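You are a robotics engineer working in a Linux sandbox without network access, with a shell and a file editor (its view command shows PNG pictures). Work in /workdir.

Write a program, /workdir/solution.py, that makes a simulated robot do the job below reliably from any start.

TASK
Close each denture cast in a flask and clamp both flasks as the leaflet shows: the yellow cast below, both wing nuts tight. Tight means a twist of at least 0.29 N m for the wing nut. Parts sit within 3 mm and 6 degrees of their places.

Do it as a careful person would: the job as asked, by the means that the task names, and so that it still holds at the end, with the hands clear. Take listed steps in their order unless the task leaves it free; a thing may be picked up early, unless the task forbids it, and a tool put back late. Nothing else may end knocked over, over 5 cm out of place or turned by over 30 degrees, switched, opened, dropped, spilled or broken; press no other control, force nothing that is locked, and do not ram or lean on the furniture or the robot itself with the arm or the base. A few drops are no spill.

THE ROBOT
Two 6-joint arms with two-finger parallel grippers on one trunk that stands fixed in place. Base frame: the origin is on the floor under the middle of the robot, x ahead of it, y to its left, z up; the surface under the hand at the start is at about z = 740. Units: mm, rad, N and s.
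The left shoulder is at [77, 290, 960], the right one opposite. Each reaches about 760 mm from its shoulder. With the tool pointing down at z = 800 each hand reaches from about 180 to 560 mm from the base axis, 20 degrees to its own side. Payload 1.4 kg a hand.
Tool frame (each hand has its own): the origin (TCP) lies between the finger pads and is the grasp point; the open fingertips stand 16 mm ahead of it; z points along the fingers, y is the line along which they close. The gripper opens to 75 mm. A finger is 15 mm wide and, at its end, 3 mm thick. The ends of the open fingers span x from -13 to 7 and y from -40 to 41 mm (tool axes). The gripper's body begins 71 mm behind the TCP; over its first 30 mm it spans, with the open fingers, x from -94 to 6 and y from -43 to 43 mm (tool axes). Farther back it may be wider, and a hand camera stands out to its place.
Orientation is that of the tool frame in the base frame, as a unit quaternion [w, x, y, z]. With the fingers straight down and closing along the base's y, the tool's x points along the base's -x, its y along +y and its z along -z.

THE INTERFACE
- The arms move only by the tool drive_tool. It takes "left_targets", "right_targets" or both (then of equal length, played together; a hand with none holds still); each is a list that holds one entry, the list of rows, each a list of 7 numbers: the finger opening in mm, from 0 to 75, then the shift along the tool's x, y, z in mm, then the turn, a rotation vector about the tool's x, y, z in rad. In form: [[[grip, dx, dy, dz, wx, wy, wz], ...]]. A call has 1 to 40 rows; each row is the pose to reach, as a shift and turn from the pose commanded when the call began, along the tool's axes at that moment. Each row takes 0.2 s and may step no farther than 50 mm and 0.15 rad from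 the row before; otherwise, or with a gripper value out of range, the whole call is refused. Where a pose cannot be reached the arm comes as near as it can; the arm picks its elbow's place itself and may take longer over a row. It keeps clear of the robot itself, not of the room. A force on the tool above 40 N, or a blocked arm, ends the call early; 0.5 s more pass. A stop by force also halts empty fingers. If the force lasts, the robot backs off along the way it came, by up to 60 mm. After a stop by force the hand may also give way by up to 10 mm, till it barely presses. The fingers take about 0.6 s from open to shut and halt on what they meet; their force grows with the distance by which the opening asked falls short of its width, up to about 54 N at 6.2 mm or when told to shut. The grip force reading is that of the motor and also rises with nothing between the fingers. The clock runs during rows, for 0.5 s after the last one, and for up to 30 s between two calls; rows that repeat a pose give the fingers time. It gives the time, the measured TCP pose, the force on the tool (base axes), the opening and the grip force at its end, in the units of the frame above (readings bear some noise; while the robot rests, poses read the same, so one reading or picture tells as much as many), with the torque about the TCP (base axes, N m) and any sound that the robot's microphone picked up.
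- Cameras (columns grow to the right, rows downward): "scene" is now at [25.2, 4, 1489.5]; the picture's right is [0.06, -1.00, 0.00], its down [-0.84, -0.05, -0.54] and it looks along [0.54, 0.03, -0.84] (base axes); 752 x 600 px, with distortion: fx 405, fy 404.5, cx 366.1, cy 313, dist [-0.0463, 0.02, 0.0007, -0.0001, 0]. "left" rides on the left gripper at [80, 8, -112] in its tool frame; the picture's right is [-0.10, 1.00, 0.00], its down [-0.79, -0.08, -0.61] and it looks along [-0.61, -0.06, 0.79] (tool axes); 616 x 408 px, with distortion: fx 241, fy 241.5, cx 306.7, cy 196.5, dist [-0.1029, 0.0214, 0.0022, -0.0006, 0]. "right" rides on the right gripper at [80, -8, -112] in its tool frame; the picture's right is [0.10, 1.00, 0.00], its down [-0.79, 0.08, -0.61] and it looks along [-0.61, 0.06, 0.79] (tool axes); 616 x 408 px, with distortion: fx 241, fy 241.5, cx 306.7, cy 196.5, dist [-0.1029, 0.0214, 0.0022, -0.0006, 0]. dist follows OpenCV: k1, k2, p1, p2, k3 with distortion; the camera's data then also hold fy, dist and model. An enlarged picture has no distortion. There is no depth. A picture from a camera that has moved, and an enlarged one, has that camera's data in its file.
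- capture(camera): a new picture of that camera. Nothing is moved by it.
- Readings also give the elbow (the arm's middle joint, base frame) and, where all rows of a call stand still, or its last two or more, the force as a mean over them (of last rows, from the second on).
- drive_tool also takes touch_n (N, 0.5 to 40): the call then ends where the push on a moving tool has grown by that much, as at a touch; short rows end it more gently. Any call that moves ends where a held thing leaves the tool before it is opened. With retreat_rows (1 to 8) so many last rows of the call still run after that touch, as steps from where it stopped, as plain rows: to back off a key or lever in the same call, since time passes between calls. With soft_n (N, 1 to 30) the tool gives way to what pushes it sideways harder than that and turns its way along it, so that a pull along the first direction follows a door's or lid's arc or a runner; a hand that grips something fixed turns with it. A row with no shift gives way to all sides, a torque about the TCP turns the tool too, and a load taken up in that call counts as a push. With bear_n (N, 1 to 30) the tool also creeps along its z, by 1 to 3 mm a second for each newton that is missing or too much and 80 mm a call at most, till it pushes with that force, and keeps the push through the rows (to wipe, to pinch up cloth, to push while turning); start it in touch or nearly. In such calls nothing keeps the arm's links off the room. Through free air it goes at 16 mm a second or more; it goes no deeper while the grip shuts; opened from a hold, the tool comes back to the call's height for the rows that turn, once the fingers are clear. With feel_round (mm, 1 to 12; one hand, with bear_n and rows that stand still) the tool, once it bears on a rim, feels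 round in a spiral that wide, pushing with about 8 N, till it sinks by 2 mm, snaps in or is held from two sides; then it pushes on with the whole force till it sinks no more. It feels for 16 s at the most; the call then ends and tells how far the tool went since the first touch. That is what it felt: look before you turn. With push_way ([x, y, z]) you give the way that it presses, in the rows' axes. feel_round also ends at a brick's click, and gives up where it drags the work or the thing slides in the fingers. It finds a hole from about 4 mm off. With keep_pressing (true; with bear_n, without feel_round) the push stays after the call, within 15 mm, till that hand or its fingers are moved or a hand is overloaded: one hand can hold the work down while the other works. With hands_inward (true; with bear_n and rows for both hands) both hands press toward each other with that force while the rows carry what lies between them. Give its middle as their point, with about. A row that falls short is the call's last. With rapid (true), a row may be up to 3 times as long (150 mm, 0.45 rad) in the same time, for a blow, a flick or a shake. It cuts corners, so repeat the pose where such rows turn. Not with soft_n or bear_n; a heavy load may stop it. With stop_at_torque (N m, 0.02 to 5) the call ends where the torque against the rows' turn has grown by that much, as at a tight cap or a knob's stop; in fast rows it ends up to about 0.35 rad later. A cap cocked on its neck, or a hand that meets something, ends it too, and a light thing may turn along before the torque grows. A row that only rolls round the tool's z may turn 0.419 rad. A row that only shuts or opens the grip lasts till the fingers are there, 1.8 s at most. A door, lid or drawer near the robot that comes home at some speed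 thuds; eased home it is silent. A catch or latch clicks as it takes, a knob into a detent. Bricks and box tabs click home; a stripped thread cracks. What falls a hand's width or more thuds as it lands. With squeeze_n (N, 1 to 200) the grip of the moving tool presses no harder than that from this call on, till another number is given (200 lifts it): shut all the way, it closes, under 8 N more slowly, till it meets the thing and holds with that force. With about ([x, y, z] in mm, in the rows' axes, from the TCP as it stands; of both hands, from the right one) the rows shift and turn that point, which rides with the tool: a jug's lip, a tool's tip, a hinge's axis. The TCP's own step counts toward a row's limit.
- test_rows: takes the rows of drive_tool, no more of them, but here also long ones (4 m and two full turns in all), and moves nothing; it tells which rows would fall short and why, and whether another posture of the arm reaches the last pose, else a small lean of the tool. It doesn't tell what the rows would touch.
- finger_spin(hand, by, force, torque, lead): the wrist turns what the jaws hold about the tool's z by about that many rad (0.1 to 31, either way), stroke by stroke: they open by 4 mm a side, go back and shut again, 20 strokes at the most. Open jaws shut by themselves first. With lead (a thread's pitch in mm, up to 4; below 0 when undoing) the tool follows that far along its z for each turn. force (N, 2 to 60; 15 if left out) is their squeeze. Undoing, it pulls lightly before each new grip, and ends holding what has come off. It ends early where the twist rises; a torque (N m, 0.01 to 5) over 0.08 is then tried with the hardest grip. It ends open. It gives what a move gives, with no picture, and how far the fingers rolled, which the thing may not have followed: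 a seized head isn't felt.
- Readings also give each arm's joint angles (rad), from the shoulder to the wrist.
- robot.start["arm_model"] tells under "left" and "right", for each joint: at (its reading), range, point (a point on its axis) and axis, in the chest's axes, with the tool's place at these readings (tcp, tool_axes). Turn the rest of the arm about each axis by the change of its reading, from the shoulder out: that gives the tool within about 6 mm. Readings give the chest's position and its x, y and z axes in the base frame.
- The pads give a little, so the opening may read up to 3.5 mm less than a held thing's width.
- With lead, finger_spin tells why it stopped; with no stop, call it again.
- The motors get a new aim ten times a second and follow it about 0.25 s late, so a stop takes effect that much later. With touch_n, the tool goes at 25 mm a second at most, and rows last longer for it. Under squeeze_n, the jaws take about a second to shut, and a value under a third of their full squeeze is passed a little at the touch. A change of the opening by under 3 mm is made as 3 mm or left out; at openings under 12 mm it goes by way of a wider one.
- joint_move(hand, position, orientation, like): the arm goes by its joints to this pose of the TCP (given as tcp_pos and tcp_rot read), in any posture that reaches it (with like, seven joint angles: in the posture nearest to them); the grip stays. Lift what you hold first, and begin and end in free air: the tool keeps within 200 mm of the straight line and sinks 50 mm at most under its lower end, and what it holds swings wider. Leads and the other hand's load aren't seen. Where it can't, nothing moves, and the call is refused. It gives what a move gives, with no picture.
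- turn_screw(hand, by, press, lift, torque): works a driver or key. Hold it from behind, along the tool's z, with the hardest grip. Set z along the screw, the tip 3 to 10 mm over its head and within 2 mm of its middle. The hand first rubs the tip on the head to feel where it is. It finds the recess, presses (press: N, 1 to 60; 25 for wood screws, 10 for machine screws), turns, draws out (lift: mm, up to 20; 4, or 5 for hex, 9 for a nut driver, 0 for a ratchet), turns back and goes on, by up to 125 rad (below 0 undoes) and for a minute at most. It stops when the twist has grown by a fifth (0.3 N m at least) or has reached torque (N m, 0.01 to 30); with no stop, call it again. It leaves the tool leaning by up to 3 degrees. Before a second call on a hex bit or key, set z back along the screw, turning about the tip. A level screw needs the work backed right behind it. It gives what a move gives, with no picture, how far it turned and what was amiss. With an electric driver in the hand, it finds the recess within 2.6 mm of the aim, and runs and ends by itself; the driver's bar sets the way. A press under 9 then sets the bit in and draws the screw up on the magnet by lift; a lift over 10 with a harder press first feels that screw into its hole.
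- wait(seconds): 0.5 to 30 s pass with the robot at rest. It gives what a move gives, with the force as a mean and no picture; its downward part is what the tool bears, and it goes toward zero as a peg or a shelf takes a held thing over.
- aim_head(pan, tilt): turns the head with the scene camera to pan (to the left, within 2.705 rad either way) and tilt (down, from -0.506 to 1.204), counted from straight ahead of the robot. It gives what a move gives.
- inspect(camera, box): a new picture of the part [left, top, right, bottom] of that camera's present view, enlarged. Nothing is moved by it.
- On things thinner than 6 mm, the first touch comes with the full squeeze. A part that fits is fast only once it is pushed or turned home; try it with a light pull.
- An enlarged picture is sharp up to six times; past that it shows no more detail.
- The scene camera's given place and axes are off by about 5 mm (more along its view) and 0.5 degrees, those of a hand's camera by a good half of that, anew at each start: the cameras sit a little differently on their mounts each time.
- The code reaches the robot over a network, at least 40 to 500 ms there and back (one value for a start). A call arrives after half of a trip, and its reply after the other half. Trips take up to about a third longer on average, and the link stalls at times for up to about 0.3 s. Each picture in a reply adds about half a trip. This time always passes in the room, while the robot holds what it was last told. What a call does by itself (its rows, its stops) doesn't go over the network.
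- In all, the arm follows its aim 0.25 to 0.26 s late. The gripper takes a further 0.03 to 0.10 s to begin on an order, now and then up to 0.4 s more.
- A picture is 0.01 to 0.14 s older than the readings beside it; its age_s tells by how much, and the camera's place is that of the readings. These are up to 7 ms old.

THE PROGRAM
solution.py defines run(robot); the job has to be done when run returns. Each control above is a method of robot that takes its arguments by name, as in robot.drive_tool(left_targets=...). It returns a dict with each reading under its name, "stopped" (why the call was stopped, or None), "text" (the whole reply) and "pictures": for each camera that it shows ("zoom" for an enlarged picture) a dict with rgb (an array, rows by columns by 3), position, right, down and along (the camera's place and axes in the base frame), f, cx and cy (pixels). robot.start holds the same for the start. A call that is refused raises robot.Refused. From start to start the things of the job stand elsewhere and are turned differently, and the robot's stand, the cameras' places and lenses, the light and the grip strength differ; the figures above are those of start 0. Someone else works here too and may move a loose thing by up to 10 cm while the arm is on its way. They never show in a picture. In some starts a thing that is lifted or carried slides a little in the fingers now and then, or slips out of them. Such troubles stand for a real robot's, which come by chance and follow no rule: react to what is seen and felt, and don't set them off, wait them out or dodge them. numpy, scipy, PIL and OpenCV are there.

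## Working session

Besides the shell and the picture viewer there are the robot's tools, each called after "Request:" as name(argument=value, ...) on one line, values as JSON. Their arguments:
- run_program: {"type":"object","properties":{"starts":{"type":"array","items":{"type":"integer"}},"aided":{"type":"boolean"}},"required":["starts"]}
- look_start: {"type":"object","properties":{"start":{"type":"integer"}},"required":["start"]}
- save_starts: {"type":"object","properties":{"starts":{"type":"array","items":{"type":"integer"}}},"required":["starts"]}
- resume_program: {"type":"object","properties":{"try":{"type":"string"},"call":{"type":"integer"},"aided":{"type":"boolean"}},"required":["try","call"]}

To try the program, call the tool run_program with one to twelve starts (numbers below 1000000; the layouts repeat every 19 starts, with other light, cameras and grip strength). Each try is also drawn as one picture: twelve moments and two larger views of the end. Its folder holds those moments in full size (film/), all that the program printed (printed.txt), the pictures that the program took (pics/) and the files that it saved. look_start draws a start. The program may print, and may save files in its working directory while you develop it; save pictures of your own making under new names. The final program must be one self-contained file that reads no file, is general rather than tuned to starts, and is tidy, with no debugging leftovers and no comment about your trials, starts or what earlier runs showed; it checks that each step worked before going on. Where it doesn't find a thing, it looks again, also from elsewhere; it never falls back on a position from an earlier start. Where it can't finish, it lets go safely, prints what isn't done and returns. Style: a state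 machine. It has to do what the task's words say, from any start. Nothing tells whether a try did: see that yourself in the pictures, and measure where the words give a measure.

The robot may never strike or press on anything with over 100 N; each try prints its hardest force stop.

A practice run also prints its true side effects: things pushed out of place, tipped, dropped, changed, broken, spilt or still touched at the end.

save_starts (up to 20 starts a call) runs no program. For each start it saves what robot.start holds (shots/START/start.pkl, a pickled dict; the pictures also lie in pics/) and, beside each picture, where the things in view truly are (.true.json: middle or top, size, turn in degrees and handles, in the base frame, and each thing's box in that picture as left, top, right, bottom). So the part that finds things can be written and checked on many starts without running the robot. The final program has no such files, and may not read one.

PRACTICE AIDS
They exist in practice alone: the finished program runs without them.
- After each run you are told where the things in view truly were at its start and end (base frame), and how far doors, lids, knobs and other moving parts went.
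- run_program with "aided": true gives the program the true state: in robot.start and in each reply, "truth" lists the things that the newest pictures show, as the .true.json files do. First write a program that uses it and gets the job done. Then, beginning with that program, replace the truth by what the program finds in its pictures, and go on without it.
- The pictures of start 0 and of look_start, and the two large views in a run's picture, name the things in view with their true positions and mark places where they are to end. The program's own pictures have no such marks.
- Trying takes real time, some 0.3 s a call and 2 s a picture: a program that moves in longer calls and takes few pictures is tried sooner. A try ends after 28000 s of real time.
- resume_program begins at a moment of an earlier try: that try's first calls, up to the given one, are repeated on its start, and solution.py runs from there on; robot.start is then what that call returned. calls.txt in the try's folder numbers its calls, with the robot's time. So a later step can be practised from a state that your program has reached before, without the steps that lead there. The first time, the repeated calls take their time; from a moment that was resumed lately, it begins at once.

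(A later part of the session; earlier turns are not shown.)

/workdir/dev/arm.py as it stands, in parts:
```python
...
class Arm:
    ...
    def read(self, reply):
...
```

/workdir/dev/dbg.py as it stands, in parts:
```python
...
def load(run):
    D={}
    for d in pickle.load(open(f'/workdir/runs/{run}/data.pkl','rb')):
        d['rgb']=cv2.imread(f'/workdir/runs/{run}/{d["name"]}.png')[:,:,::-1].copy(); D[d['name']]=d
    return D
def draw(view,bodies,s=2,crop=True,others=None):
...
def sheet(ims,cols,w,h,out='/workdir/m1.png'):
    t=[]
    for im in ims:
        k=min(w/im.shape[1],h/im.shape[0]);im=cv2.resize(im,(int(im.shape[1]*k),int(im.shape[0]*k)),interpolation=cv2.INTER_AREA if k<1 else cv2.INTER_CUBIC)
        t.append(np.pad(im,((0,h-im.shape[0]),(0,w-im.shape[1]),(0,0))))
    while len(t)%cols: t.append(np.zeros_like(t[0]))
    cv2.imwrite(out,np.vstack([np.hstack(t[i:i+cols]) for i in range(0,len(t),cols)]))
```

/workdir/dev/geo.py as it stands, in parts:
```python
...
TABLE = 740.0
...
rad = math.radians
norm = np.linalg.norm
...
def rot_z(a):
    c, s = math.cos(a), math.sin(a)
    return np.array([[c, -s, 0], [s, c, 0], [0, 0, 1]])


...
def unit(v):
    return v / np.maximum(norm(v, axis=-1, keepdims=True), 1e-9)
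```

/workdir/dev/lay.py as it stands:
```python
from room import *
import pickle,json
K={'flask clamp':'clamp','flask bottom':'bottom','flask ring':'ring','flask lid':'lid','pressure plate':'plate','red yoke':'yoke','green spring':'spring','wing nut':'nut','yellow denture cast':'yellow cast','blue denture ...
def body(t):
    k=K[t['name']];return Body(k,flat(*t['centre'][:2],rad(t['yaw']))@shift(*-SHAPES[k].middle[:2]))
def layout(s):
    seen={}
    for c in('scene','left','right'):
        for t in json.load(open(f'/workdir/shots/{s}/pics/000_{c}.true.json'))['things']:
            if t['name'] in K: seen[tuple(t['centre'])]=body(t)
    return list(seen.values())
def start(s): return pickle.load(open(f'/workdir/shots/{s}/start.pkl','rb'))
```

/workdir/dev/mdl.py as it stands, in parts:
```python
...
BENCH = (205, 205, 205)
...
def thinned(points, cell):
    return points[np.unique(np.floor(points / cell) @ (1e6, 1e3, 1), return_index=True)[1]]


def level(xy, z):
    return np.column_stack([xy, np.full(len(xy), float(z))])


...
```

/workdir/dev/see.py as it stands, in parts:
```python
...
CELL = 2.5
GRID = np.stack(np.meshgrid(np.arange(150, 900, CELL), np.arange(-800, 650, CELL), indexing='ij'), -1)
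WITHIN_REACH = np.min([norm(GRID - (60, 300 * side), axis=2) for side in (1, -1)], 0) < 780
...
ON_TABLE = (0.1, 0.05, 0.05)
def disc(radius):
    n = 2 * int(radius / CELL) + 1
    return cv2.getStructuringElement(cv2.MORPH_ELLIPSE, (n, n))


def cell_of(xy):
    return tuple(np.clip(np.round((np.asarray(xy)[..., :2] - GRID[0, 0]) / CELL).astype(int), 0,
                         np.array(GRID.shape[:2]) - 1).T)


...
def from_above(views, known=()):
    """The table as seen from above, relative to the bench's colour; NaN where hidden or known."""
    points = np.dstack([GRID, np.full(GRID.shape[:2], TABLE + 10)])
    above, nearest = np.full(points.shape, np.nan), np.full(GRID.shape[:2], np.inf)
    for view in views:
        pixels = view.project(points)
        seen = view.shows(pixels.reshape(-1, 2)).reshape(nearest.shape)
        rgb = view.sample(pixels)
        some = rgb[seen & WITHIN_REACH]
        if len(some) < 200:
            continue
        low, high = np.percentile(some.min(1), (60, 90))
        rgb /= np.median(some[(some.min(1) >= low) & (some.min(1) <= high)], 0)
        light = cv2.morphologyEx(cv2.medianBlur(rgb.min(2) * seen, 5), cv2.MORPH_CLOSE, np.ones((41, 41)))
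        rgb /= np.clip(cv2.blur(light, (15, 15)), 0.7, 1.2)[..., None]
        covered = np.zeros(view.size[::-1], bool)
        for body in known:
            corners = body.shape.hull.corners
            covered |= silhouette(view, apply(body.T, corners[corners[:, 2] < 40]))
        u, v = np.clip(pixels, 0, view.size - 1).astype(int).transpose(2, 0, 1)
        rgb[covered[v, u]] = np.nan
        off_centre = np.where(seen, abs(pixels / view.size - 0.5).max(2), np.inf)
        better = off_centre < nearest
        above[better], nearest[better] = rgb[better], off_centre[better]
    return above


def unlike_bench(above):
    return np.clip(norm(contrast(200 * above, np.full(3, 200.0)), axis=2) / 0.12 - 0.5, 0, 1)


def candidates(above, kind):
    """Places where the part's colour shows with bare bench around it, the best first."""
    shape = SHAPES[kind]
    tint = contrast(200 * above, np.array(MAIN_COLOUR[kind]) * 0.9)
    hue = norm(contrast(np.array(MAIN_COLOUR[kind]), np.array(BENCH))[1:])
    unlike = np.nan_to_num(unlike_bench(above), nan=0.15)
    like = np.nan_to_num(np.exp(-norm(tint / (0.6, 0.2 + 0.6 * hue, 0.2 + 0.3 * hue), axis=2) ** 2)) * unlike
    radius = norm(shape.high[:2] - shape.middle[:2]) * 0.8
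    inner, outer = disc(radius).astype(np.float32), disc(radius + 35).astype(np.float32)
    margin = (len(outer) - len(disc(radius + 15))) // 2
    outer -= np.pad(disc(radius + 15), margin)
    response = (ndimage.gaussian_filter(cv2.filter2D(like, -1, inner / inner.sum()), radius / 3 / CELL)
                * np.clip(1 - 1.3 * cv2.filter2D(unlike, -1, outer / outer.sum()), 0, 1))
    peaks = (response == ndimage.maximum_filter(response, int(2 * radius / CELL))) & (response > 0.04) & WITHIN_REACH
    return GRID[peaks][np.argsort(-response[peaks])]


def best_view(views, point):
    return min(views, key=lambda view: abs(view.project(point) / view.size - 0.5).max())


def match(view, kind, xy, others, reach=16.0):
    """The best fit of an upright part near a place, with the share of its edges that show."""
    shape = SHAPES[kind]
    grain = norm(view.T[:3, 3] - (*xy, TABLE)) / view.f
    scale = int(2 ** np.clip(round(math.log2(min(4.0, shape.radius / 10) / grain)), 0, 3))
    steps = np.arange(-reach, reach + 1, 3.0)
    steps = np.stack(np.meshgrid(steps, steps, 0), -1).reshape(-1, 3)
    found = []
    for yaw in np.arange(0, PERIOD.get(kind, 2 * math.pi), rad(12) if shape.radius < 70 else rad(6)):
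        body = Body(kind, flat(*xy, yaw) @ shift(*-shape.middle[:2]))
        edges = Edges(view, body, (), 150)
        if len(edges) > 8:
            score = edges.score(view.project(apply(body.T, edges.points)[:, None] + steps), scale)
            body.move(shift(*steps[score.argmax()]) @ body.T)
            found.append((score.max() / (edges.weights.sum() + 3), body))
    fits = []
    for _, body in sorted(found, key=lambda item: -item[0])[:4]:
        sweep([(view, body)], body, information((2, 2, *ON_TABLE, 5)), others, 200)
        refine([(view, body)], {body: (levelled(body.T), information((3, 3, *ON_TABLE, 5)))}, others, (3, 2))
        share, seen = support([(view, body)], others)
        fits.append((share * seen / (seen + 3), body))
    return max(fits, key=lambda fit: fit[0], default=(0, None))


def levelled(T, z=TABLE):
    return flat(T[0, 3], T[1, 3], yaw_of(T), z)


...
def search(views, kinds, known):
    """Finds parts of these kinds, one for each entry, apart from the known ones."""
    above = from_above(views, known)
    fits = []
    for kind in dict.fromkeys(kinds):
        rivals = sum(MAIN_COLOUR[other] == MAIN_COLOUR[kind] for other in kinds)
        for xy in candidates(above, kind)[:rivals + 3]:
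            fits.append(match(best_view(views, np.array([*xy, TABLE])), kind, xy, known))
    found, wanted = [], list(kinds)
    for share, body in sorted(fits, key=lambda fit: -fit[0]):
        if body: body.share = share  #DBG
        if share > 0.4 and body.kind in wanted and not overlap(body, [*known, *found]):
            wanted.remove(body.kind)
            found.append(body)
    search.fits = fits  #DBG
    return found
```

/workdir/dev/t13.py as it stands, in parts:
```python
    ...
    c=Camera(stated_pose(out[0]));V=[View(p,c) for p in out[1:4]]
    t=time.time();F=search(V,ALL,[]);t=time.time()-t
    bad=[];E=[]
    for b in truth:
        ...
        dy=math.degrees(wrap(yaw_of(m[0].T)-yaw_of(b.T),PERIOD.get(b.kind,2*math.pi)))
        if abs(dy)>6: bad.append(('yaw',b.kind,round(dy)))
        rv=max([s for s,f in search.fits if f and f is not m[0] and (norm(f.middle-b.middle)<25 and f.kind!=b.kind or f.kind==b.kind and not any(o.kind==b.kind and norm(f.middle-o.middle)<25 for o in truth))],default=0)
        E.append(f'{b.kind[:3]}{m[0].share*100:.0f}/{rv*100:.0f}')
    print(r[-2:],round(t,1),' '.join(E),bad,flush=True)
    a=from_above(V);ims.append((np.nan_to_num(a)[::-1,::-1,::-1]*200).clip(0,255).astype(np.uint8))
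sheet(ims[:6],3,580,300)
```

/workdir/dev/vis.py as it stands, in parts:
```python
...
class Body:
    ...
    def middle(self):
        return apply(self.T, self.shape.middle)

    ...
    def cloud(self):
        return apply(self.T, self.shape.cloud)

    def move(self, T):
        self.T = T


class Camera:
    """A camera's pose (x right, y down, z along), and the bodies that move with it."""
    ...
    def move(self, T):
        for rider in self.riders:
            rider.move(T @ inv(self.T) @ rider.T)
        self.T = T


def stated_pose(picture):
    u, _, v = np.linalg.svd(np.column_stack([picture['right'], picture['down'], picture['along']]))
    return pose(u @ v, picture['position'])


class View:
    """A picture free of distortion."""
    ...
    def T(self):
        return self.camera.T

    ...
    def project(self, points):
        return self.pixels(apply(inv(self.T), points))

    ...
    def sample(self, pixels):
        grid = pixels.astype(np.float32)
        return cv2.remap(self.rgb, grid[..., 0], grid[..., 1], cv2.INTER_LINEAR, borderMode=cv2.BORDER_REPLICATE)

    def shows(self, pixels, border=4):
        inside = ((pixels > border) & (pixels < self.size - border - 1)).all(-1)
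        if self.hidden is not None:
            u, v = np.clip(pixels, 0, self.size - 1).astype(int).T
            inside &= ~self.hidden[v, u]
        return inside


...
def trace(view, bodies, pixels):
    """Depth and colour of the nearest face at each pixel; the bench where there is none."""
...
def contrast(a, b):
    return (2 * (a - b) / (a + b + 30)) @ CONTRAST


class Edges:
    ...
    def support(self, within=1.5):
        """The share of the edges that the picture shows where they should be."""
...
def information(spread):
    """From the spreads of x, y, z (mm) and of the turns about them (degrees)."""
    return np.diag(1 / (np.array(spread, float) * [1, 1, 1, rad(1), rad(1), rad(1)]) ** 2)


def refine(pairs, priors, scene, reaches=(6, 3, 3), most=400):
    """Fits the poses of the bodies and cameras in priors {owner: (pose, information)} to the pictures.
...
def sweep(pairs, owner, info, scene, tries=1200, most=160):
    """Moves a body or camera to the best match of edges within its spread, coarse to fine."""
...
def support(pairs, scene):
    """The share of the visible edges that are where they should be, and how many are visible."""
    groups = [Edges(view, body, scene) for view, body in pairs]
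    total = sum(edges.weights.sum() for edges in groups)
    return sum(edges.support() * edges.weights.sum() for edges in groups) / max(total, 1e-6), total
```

View /workdir/m1.png

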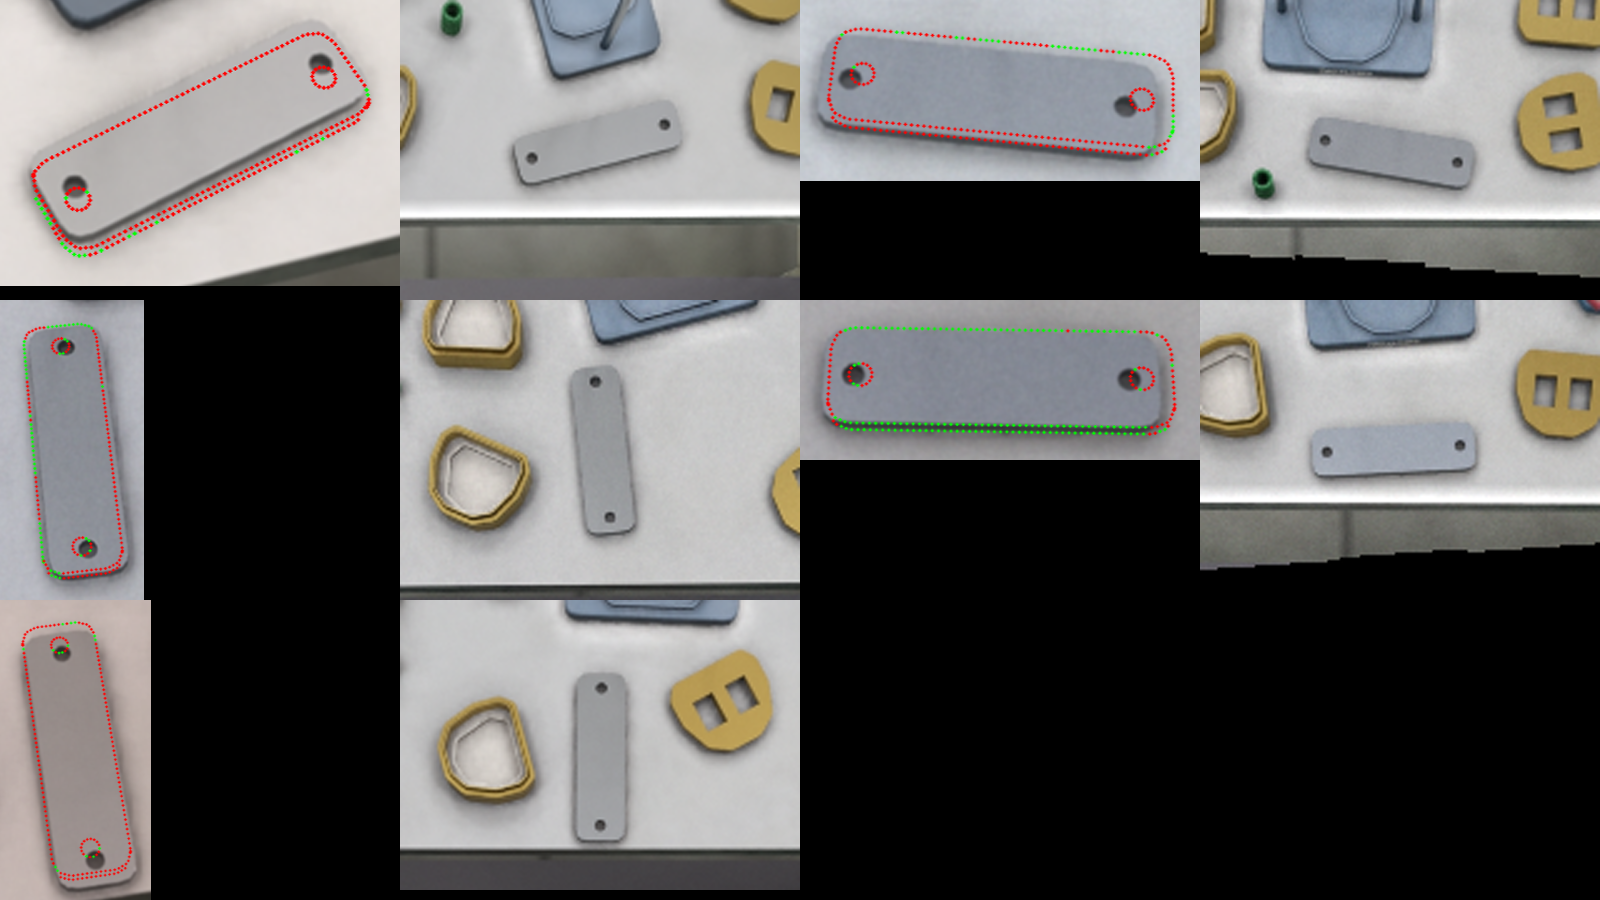

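```bash
cd /workdir/dev; python3 - <<'E'
s=open('see.py').read()
a=s.index("    radius = norm(shape.high[:2]");b=s.index("def best_view")
s=s[:a]+'''    half = shape.high[:2] - shape.middle[:2] + (0, 5)
    span = CELL * np.arange(-int(half.max() / CELL) - 12, int(half.max() / CELL) + 13)
    offsets = np.stack(np.meshgrid(span, span, indexing='ij'), -1)
    response = np.zeros(like.shape)
    for yaw in np.arange(0, math.pi, rad(15 if half[0] > 60 else 180)):
        beyond = norm(np.maximum(abs(offsets @ rot_z(yaw)[:2, :2]) - half + 10, 0), axis=2) - 10
        inner, outer = (beyond < 0) * 1.0, (abs(beyond - 20) < 8) * 1.0
        response = np.maximum(response, cv2.filter2D(like, -1, inner / inner.sum())
                              * (1 - 1.3 * cv2.filter2D(unlike, -1, outer / outer.sum())))
    response = ndimage.gaussian_filter(response, 2)
    peaks = (response == ndimage.maximum_filter(response, int(1.5 * half[0] / CELL))) & (response > 0.04) & WITHIN_REACH
    return GRID[peaks][np.argsort(-response[peaks])]


'''+s[b:]
open('see.py','w').write(s)
E
(OMP_NUM_THREADS=1 python3 t13.py 0 10 > o1.txt &  OMP_NUM_THREADS=1 python3 t13.py 10 19 > o2.txt; wait); cat o1.txt o2.txt | sed 's/ bot.* pla/ pla/'
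```

```text
19 11.8 cla92/16 pla89/60 yok96/36 spr84/0 spr83/0 nut92/43 nut84/43 []
20 11.4 cla82/20 pla86/52 yok95/28 spr92/0 spr92/59 nut77/59 nut92/59 []
21 12.0 cla82/34 pla89/55 yok94/34 spr88/0 spr89/0 nut91/43 nut79/43 []
22 12.0 cla80/19 pla91/23 yok90/28 spr82/0 spr84/0 nut76/43 nut86/43 []
23 12.4 cla91/18 pla89/36 yok96/22 spr93/0 spr95/0 nut92/44 nut83/44 []
24 12.5 cla88/22 pla90/43 yok96/14 spr82/0 spr84/37 nut77/37 nut84/37 []
25 13.7 cla86/26 pla92/25 yok91/35 spr77/50 spr84/0 nut82/50 nut79/50 []
26 14.6 cla91/41 pla92/51 yok97/24 spr86/0 spr95/0 nut78/45 nut90/45 []
27 13.6 cla78/14 pla87/64 yok89/17 spr83/0 spr89/0 nut79/37 nut77/37 []
28 14.1 cla84/27 pla55/45 yok97/29 spr92/0 spr89/0 nut94/34 nut88/34 []
29 11.9 cla93/30 pla92/59 yok96/34 spr85/0 spr79/0 nut88/46 nut81/46 []
30 11.3 cla92/17 pla88/48 yok97/14 spr85/41 spr83/0 nut91/41 nut91/41 []
31 11.8 cla69/22 pla80/49 yok85/29 spr94/0 spr91/0 nut89/32 nut78/32 []
32 12.1 cla89/29 pla91/56 yok96/34 spr90/0 spr85/0 nut74/35 nut81/35 []
33 12.6 cla92/18 pla94/49 yok97/37 spr85/0 spr87/0 nut92/47 nut84/47 []
34 11.9 cla89/19 pla90/47 yok97/17 spr90/0 spr88/0 nut82/39 nut84/39 []
35 13.3 cla71/24 pla93/45 yok91/21 spr95/0 spr89/0 nut80/35 nut75/35 []
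36 14.2 cla85/37 pla48/27 yok97/12 spr93/0 spr82/0 nut91/40 nut85/40 []
37 13.7 cla87/19 pla96/48 yok96/15 spr82/0 spr83/0 nut74/41 nut78/41 []
```

```bash
cd /workdir/dev; cat > t14.py <<'E'
from see import *
from dbg import *
from lay import body as tb,K
import glob
ims=[]
for s in (19,27,28,29,36):
    r=glob.glob(f'/workdir/runs/01[34]_start{s}')[0]
    out,truth,qs,st=pickle.load(open(r+'/log.pkl','rb'))
    c=Camera(stated_pose(out[0]));V=[View(p,c) for p in out[1:4]]
    search(V,['plate'],[])
    for sh,b in sorted(search.fits,key=lambda f:-f[0])[:3]:
        if b: ims.append(draw(best_view(V,b.middle),[b],2));print(s,sh,b.middle)
sheet(ims,6,300,300)
E
python3 t14.py
```

```text
19 0.886837577757735 [310.59256911 -11.96056114 744.87824506]
19 0.604598032025804 [734.56692337  38.51851135 744.87572536]
19 0.13138561560577347 [691.9319531  663.75573535 744.87528055]
27 0.8729153746518616 [362.42373563 -68.50181188 744.8717789 ]
27 0.6439622093784095 [271.62079174  94.08530557 744.8751894 ]
27 0.5640799502726116 [271.93690326 171.86307187 744.87539482]
28 0.5493441348235741 [332.01603612  20.5503156  744.87672579]
28 0.44613556093706025 [640.65971535 156.01818289 744.87505737]
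28 0.08335750077086206 [589.30504756 659.85879847 744.87575113]
29 0.9162872955399909 [374.66400715  27.92547447 744.87520818]
29 0.5933199457558211 [723.91059088  89.63706652 744.87544567]
29 0.4251360513000773 [525.58872746  -1.63633386 744.87514465]
36 0.4761914762987576 [281.38385102 -65.40491465 744.87663599]
36 0.2650429611152609 [247.93367843 526.15007323 744.87441179]
36 0.18993283256171864 [336.62620189 337.95690119 744.87649497]
```

View /workdir/m1.png

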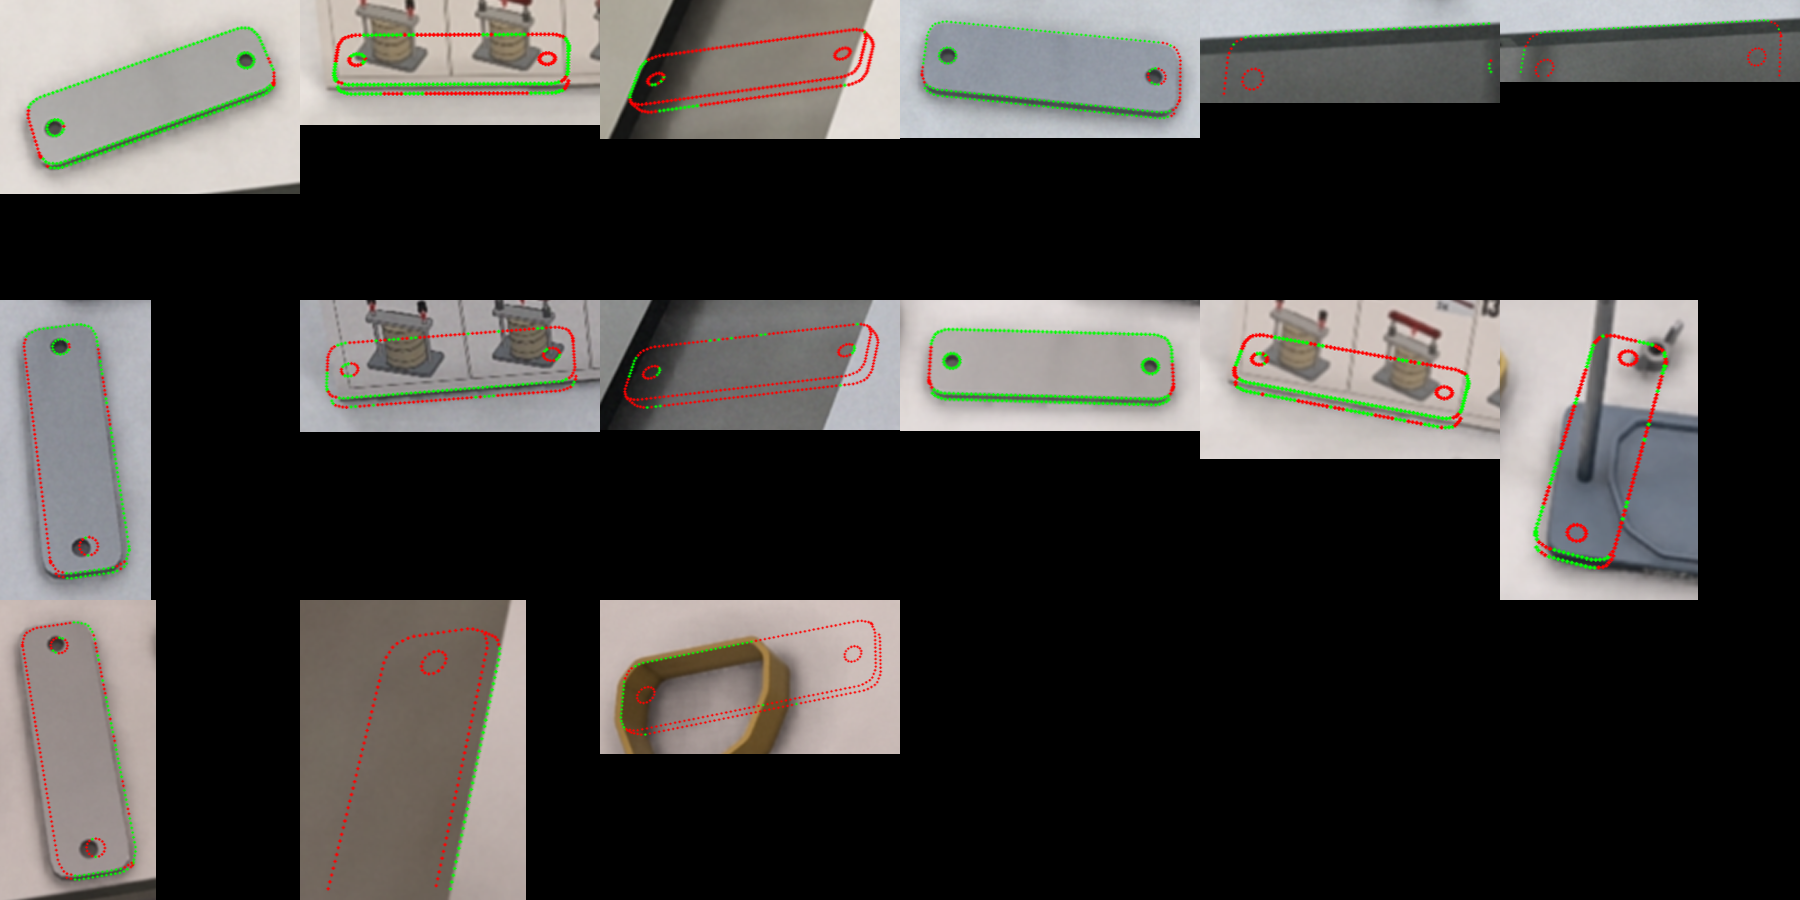

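```bash
cd /workdir/dev; python3 - <<'E'
s=open('see.py').read()
s=s.replace('''        rgb /= np.median(some[(some.min(1) >= low) & (some.min(1) <= high)], 0)
''','''        view.bench = np.median(some[(some.min(1) >= low) & (some.min(1) <= high)], 0)
        rgb /= view.bench
''')
s=s.replace('''def match(view''','''def filling(view, body, others):
    """The share of a body's area that shows in its colours."""
    pixels = view.project(body.cloud[::1 + len(body.shape.cloud) // 400])
    _, colour = trace(view, [body, *others], pixels)
    seen = view.sample(pixels[None])[0] / view.bench * BENCH
    return float(np.mean(np.exp(-norm(contrast(seen, colour) / (0.4, 0.6, 0.5), axis=1) ** 2) * view.shows(pixels)))


def match(view''')
s=s.replace('''information((3, 3, *ON_TABLE, 5)))}, others, (3, 2))
        share, seen = support([(view, body)], others)
        fits.append((share * seen / (seen + 3), body))''','''information((5, 5, 3, 0.1, 0.1, 5)))}, others, (3, 2))
        share, seen = support([(view, body)], others)
        fits.append((share * seen / (seen + 3) * math.sqrt(filling(view, body, others)), body))''')
s=s.replace("share > 0.4 and","share > 0.3 and")
s+='''

def tidy_up(views, bodies):
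    """Fits the head camera and the parts together, with the parts flat on the table."""
    camera = views[0].camera
    priors = {body: (levelled(body.T), information((20, 20, *ON_TABLE, 10))) for body in bodies}
    priors[camera] = (camera.T, information((3, 3, 7, 0.5, 0.5, 0.3)))
    refine([(best_view(views, body.middle), body) for body in bodies], priors, bodies, (3, 3, 2))
    for body in bodies:
        body.move(levelled(body.T))


def chart(views, bodies):
    """How far each cell lies within the free table, and points on what else stands there."""
    above = from_above(views, bodies)
    unlike = unlike_bench(above)
    bare = cv2.morphologyEx(np.uint8(unlike < 0.3), cv2.MORPH_OPEN, disc(20))
    labels, _ = ndimage.label(cv2.dilate(bare, disc(8)))
    bare &= labels == np.bincount(labels[bare > 0]).argmax()
    table = cv2.fillConvexPoly(np.zeros_like(bare), cv2.convexHull(cv2.findNonZero(bare)), 1)
    marked = cv2.morphologyEx(np.uint8(unlike > 0.6) & cv2.erode(table, disc(12)), cv2.MORPH_CLOSE, np.ones((15, 15)))
    marked = cv2.morphologyEx(marked, cv2.MORPH_OPEN, disc(25))
    rim = GRID[(marked > cv2.erode(marked, disc(3))) & (GRID[..., 0] > 500)]
    rim = thinned(level(rim, 0), 12)[:, :2]
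    eye = views[0].T[:2, 3]
    leaning = [level(rim + 0.2 * z * unit(rim - eye), TABLE + z) for z in range(0, 280, 14)]
    return CELL * ndimage.distance_transform_edt(np.pad(table & ~marked, 1))[1:-1, 1:-1], np.vstack(leaning)
'''
open('see.py','w').write(s)
s=open('t13.py').read()
s=s.replace("t=time.time()-t\n","tidy_up(V,F);fr,ob=chart(V,F);t=time.time()-t;D=[]\n")
s=s.replace("        if abs(dy)>6","        D.append(m[0].middle-b.middle)\n        if abs(dy)>6")
s=s.replace("bad,flush","bad,np.mean(D,0).round(1)[:2],np.std(D,0).round(1)[:2],flush")
s=s.replace("a=from_above(V);","a=from_above(V);a[fr<1]*=.5;a[cell_of(ob[ob[:,2]<745])]=(1.2,0,0);")
s=s.replace("sheet(ims[:6],3,580,300)","sheet(ims,4,440,228,'/workdir/m%d.png'%(1+(int(sys.argv[1])>0)))")
open('t13.py','w').write(s)
E
(OMP_NUM_THREADS=1 python3 t13.py 0 10 > o1.txt &  OMP_NUM_THREADS=1 python3 t13.py 10 19 > o2.txt; wait); cat o1.txt o2.txt; python3 -c "
import cv2,numpy as np
cv2.imwrite('/workdir/m1.png',np.vstack([cv2.imread('/workdir/m%d.png'%i) for i in(1,2)]))"
```

```text
19 14.9 cla83/10 bot80/46 yel63/48 rin80/46 lid87/27 bot81/45 blu66/48 rin80/46 lid88/27 pla88/51 yok76/12 spr31/0 spr30/0 nut78/30 nut72/30 [] [-6.9 -2.1] [0.5 0.6]
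20 14.4 cla74/9 bot79/44 yel67/52 rin80/44 lid86/22 bot69/36 blu64/52 rin82/44 lid79/22 pla87/43 yok83/6 spr37/0 spr38/28 nut68/28 nut77/28 [] [-2.7 -0.5] [1.3 0.6]
21 14.6 cla79/14 bot79/47 yel66/54 rin78/47 lid84/29 bot76/45 blu68/54 rin78/47 lid81/29 pla89/45 yok79/7 spr34/0 spr35/0 nut76/32 nut68/32 [] [0.5 2.6] [2.1 0.8]
22 14.2 cla74/12 bot79/40 yel64/50 rin71/33 lid87/31 bot78/40 blu65/50 rin79/40 lid75/31 pla88/18 yok79/6 spr32/0 spr31/0 nut66/31 nut73/31 [] [0.8 4. ] [1.4 0.8]
23 13.8 cla84/8 bot78/35 yel63/50 rin79/42 lid85/26 bot79/42 blu63/50 rin82/42 lid83/26 pla90/24 yok77/6 spr36/0 nut82/30 nut73/30 [('miss', 'spring', [561.0, 216.0], [('spring', np.float64(0.28))])] [4.  1.7] [1.5 0.7]
24 13.8 cla78/11 bot67/40 yel67/51 rin81/39 lid85/25 bot78/40 blu65/51 rin80/40 lid86/25 pla88/26 yok84/5 spr35/18 nut66/25 nut75/25 [('miss', 'spring', [721.0, 108.0], [('spring', np.float64(0.26))])] [8.3 8.6] [0.7 0.7]
25 14.3 cla78/15 bot79/42 yel66/53 rin68/34 lid89/31 bot79/42 blu66/53 rin76/42 lid87/31 pla90/19 yok72/13 nut70/32 nut66/32 [('miss', 'spring', [606.0, 75.0], [('spring', np.float64(0.26)), ('nut', np.float64(0.32))]), ('miss', 'spring', [558.0, 468.0], [('spring', np.float64(0.27))])] [9.5 1.6] [0.5 0.5]
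26 14.2 cla82/16 bot79/42 yel66/49 rin80/45 lid85/27 bot80/45 blu64/49 rin83/45 lid87/27 pla91/40 yok80/6 spr41/0 nut65/32 nut79/32 [('miss', 'spring', [555.0, 412.0], [('spring', np.float64(0.29))])] [-1.9  4.3] [0.4 0.6]
27 13.4 cla79/7 bot78/35 yel63/46 rin78/32 lid82/32 bot77/35 blu66/46 rin79/35 lid75/32 pla86/23 yok74/5 spr41/0 nut68/26 nut65/26 [('miss', 'spring', [624.0, -22.0], [('spring', np.float64(0.3))])] [1.9 5.2] [0.6 0.3]
28 13.5 cla74/16 bot81/40 yel71/50 rin75/40 lid91/32 bot80/35 blu66/50 rin82/40 lid84/32 pla54/37 yok84/6 spr39/0 spr35/0 nut82/28 nut74/28 [] [-1.1 -0.8] [1.9 1.1]
29 14.9 cla85/15 bot78/41 yel67/54 rin71/38 lid87/26 bot81/41 blu66/54 rin75/41 lid86/26 pla88/50 yok77/7 nut75/31 nut68/31 [('miss', 'spring', [573.0, -210.0], [('spring', np.float64(0.27))]), ('miss', 'spring', [480.0, 229.0], [('spring', np.float64(0.25))])] [-3.6 -1.2] [0.7 0.8]
30 14.2 cla79/6 bot80/34 yel69/50 rin76/40 lid84/26 bot79/40 blu70/50 rin80/40 lid77/26 pla83/40 yok85/8 spr31/0 spr30/0 nut77/27 nut81/27 [] [ 0.9 -7.7] [4.6 2.1]
31 14.7 cla75/13 bot73/35 yel61/46 rin78/32 lid75/33 bot73/35 blu57/46 rin71/35 lid62/33 pla78/16 yok74/5 spr39/0 spr33/0 nut77/23 nut68/23 [] [4.8 3.5] [0.7 0.4]
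32 14.4 cla82/15 bot77/42 yel66/53 rin81/42 lid85/31 bot78/35 blu67/53 rin72/42 lid80/31 pla88/46 yok76/7 spr33/0 nut57/26 nut72/26 [('miss', 'spring', [502.0, 239.0], [('spring', np.float64(0.29))])] [-5.4 -5. ] [1.3 0.9]
33 14.2 cla82/9 bot78/38 yel69/57 rin81/38 lid88/31 bot79/38 blu68/57 rin82/38 lid85/31 pla91/40 yok84/8 spr35/0 spr34/0 nut74/31 nut69/31 [] [ 6.6 -3.4] [1.1 0.6]
34 12.9 cla81/11 bot79/31 yel66/49 rin75/38 lid85/26 bot76/38 blu68/49 rin75/38 lid83/26 pla88/36 yok85/6 spr34/0 spr31/0 nut69/28 nut71/28 [] [2.3 2.7] [0.5 0.5]
35 13.7 cla66/11 bot75/38 yel65/47 rin64/38 lid83/32 bot76/38 blu66/47 rin76/38 lid67/32 pla90/35 yok79/6 spr41/0 spr33/0 nut70/29 nut64/29 [] [ 6.8 -0.7] [0.4 0.4]
36 13.6 cla78/14 bot78/49 yel69/52 rin81/49 lid84/25 bot81/34 blu64/52 rin79/49 lid86/25 pla47/15 yok85/4 spr39/0 spr31/0 nut80/28 nut78/28 [] [-6.4 -0.1] [0.6 0.7]
37 13.5 cla79/11 bot75/35 yel69/52 rin73/35 lid87/28 bot77/35 blu66/52 rin79/35 lid79/28 pla92/40 yok80/6 nut62/32 nut65/32 [('miss', 'spring', [479.0, -314.0], [('spring', np.float64(0.3))]), ('miss', 'spring', [435.0, -351.0], [('spring', np.float64(0.3))])] [0.1 6.6] [2.  1.2]
```

View /workdir/m1.png

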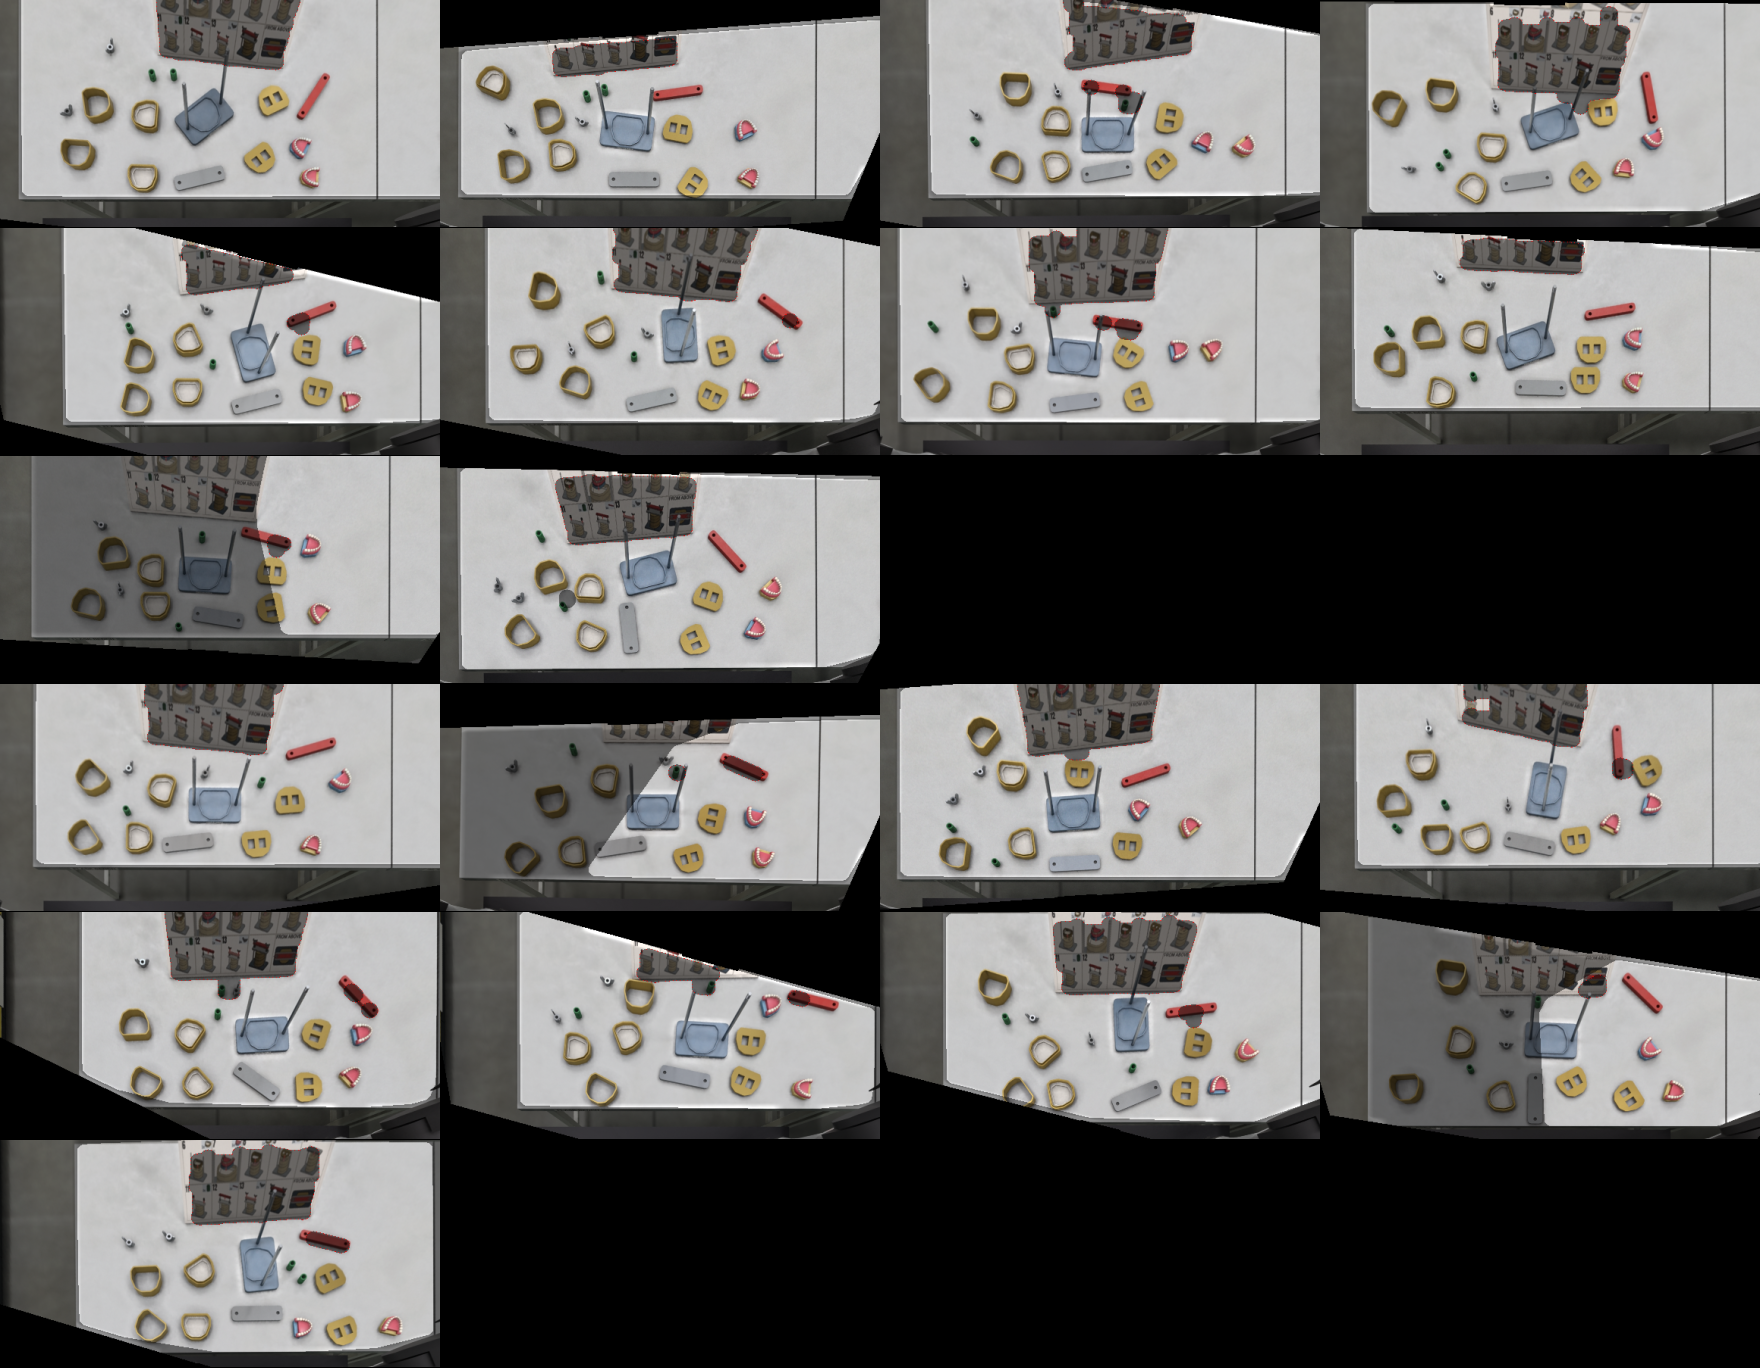

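```bash
cd /workdir/dev; cat > t15.py <<'E'
from see import *
from dbg import *
from lay import body as tb,K
import glob,collections
np.set_printoptions(linewidth=200,suppress=True,precision=2)
S=collections.defaultdict(list)
for r in sorted(glob.glob(f'/workdir/runs/01[34]_start*'))[::2]:
    out,truth,qs,st=pickle.load(open(r+'/log.pkl','rb'))
    B=[tb(t) for t in truth if t['name'] in K]
    c=Camera(stated_pose(out[0]));V=[View(p,c) for p in out[1:4]];from_above(V)
    pairs=[(best_view(V,b.middle),b) for b in B]
    sweep(pairs,c,information((5,5,7,.5,.5,.5)),B,most=600);tidy_up(V,B)
    for v,b in pairs:
        px=v.project(b.cloud);_,col=trace(v,[b],px);seen=v.sample(px[None])[0]/v.bench*BENCH
        S[b.kind].append(np.hstack([seen,col]))
for k,a in S.items():
    a=np.vstack(a);u,i,n=np.unique((a[:,3:]/12).round(),axis=0,return_inverse=True,return_counts=True);i=i.ravel()
    for j in np.argsort(-n)[:4]:
        m=a[i==j];d=contrast(m[:,:3],m[:,3:]);print(k,round(n[j]/len(a),2),np.median(m,0).round(),np.median(d,0),d.std(0))
E
python3 t15.py
```

```text
clamp 0.57 [ 96. 106. 120. 102. 116. 136.] [-0.08  0.07  0.02] [0.1  0.04 0.01]
clamp 0.31 [84. 87. 90. 87. 87. 91.] [-0.01 -0.04  0.03] [0.3  0.11 0.02]
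clamp 0.08 [69. 77. 85. 52. 61. 75.] [0.19 0.14 0.03] [0.22 0.08 0.01]
clamp 0.03 [ 63.  74.  86.  83.  95. 114.] [-0.22  0.02  0.02] [0.17 0.04 0.01]
bottom 0.37 [195. 189. 183. 205. 200. 198.] [-0.06  0.02  0.01] [0.15 0.04 0.02]
bottom 0.29 [110.  95.  59. 110.  88.  44.] [ 0.08 -0.28 -0.11] [0.15 0.2  0.09]
bottom 0.22 [169. 148.  94. 200. 168.  98.] [-0.11 -0.11 -0.02] [0.12 0.16 0.07]
bottom 0.12 [109.  89.  43. 139. 114.  60.] [-0.23  0.05  0.04] [0.26 0.17 0.08]
yellow cast 0.25 [203. 102. 116. 215.  95. 115.] [ 0.02 -0.05  0.14] [0.11 0.1  0.16]
yellow cast 0.11 [168.  96. 101. 198.  84. 103.] [-0.01 -0.16  0.36] [0.18 0.14 0.18]
yellow cast 0.1 [119. 105.  69. 120.  95.  49.] [ 0.09 -0.35 -0.11] [0.18 0.15 0.09]
yellow cast 0.07 [208. 191. 181. 201. 192. 178.] [ 0.02  0.03 -0.03] [0.12 0.07 0.06]
ring 0.79 [ 97.  83.  48. 110.  88.  44.] [-0.05 -0.2  -0.06] [0.18 0.2  0.09]
ring 0.21 [173. 153. 103. 200. 168.  98.] [-0.08 -0.18 -0.06] [0.11 0.12 0.05]
ring 0.0 [104.  99.  87. 184. 184. 184.] [-0.55  0.17  0.05] [0.12 0.02 0.01]
lid 0.86 [180. 156.  90. 200. 168.  98.] [-0.08 -0.03  0.03] [0.09 0.08 0.04]
lid 0.14 [104.  90.  56. 110.  88.  44.] [ 0.03 -0.28 -0.1 ] [0.21 0.17 0.08]
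blue cast 0.26 [204. 106. 119. 215.  95. 115.] [ 0.03 -0.08  0.16] [0.11 0.11 0.14]
blue cast 0.11 [166.  96. 102. 198.  84. 103.] [-0.01 -0.19  0.38] [0.17 0.14 0.17]
blue cast 0.1 [ 72.  89. 104.  60.  86. 113.] [0.05 0.23 0.01] [0.19 0.16 0.08]
blue cast 0.08 [121. 139. 160. 125. 165. 205.] [-0.12  0.23 -0.05] [0.18 0.21 0.15]
plate 0.87 [153. 155. 158. 160. 160. 165.] [-0.04  0.01  0.02] [0.06 0.03 0.01]
plate 0.1 [100. 101. 102.  87.  87.  91.] [0.12 0.02 0.03] [0.19 0.02 0.01]
plate 0.02 [77. 76. 77. 56. 56. 58.] [0.25 0.02 0.01] [0.19 0.03 0.01]
plate 0.01 [163. 164. 167. 184. 184. 184.] [-0.11 -0.02 -0.01] [0.16 0.02 0.01]
yoke 0.68 [191.  84.  81. 215.  85.  85.] [-0.05 -0.11  0.13] [0.09 0.16 0.1 ]
yoke 0.28 [ 95.  39.  38. 118.  36.  36.] [-0.03 -0.3   0.27] [0.28 0.29 0.19]
yoke 0.03 [85. 24. 22. 75. 30. 30.] [-0.06  0.3  -0.17] [0.36 0.17 0.11]
yoke 0.0 [114.  91.  91. 184. 184. 184.] [-0.55  0.25 -0.18] [0.13 0.1  0.06]
spring 0.65 [49. 84. 58. 21. 74. 35.] [ 0.32  0.25 -0.68] [0.24 0.05 0.2 ]
spring 0.18 [ 79. 128.  93.  37. 110.  57.] [ 0.35  0.24 -0.65] [0.2  0.04 0.17]
spring 0.13 [21. 46. 27.  9. 30. 16.] [ 0.32  0.1  -0.07] [0.27 0.07 0.17]
spring 0.03 [ 83. 131.  97.  50. 135.  75.] [ 0.18  0.23 -0.58] [0.22 0.05 0.19]
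nut 0.46 [ 97.  99. 100.  87.  87.  91.] [0.1  0.01 0.03] [0.21 0.02 0.01]
nut 0.35 [160. 162. 166. 160. 160. 165.] [ 0.01 -0.01  0.02] [0.23 0.02 0.01]
nut 0.11 [59. 60. 62. 38. 38. 38.] [ 0.33 -0.04 -0.01] [0.37 0.04 0.02]
nut 0.04 [ 97.  97.  98. 126. 126. 130.] [-0.23  0.01  0.02] [0.26 0.03 0.01]
```

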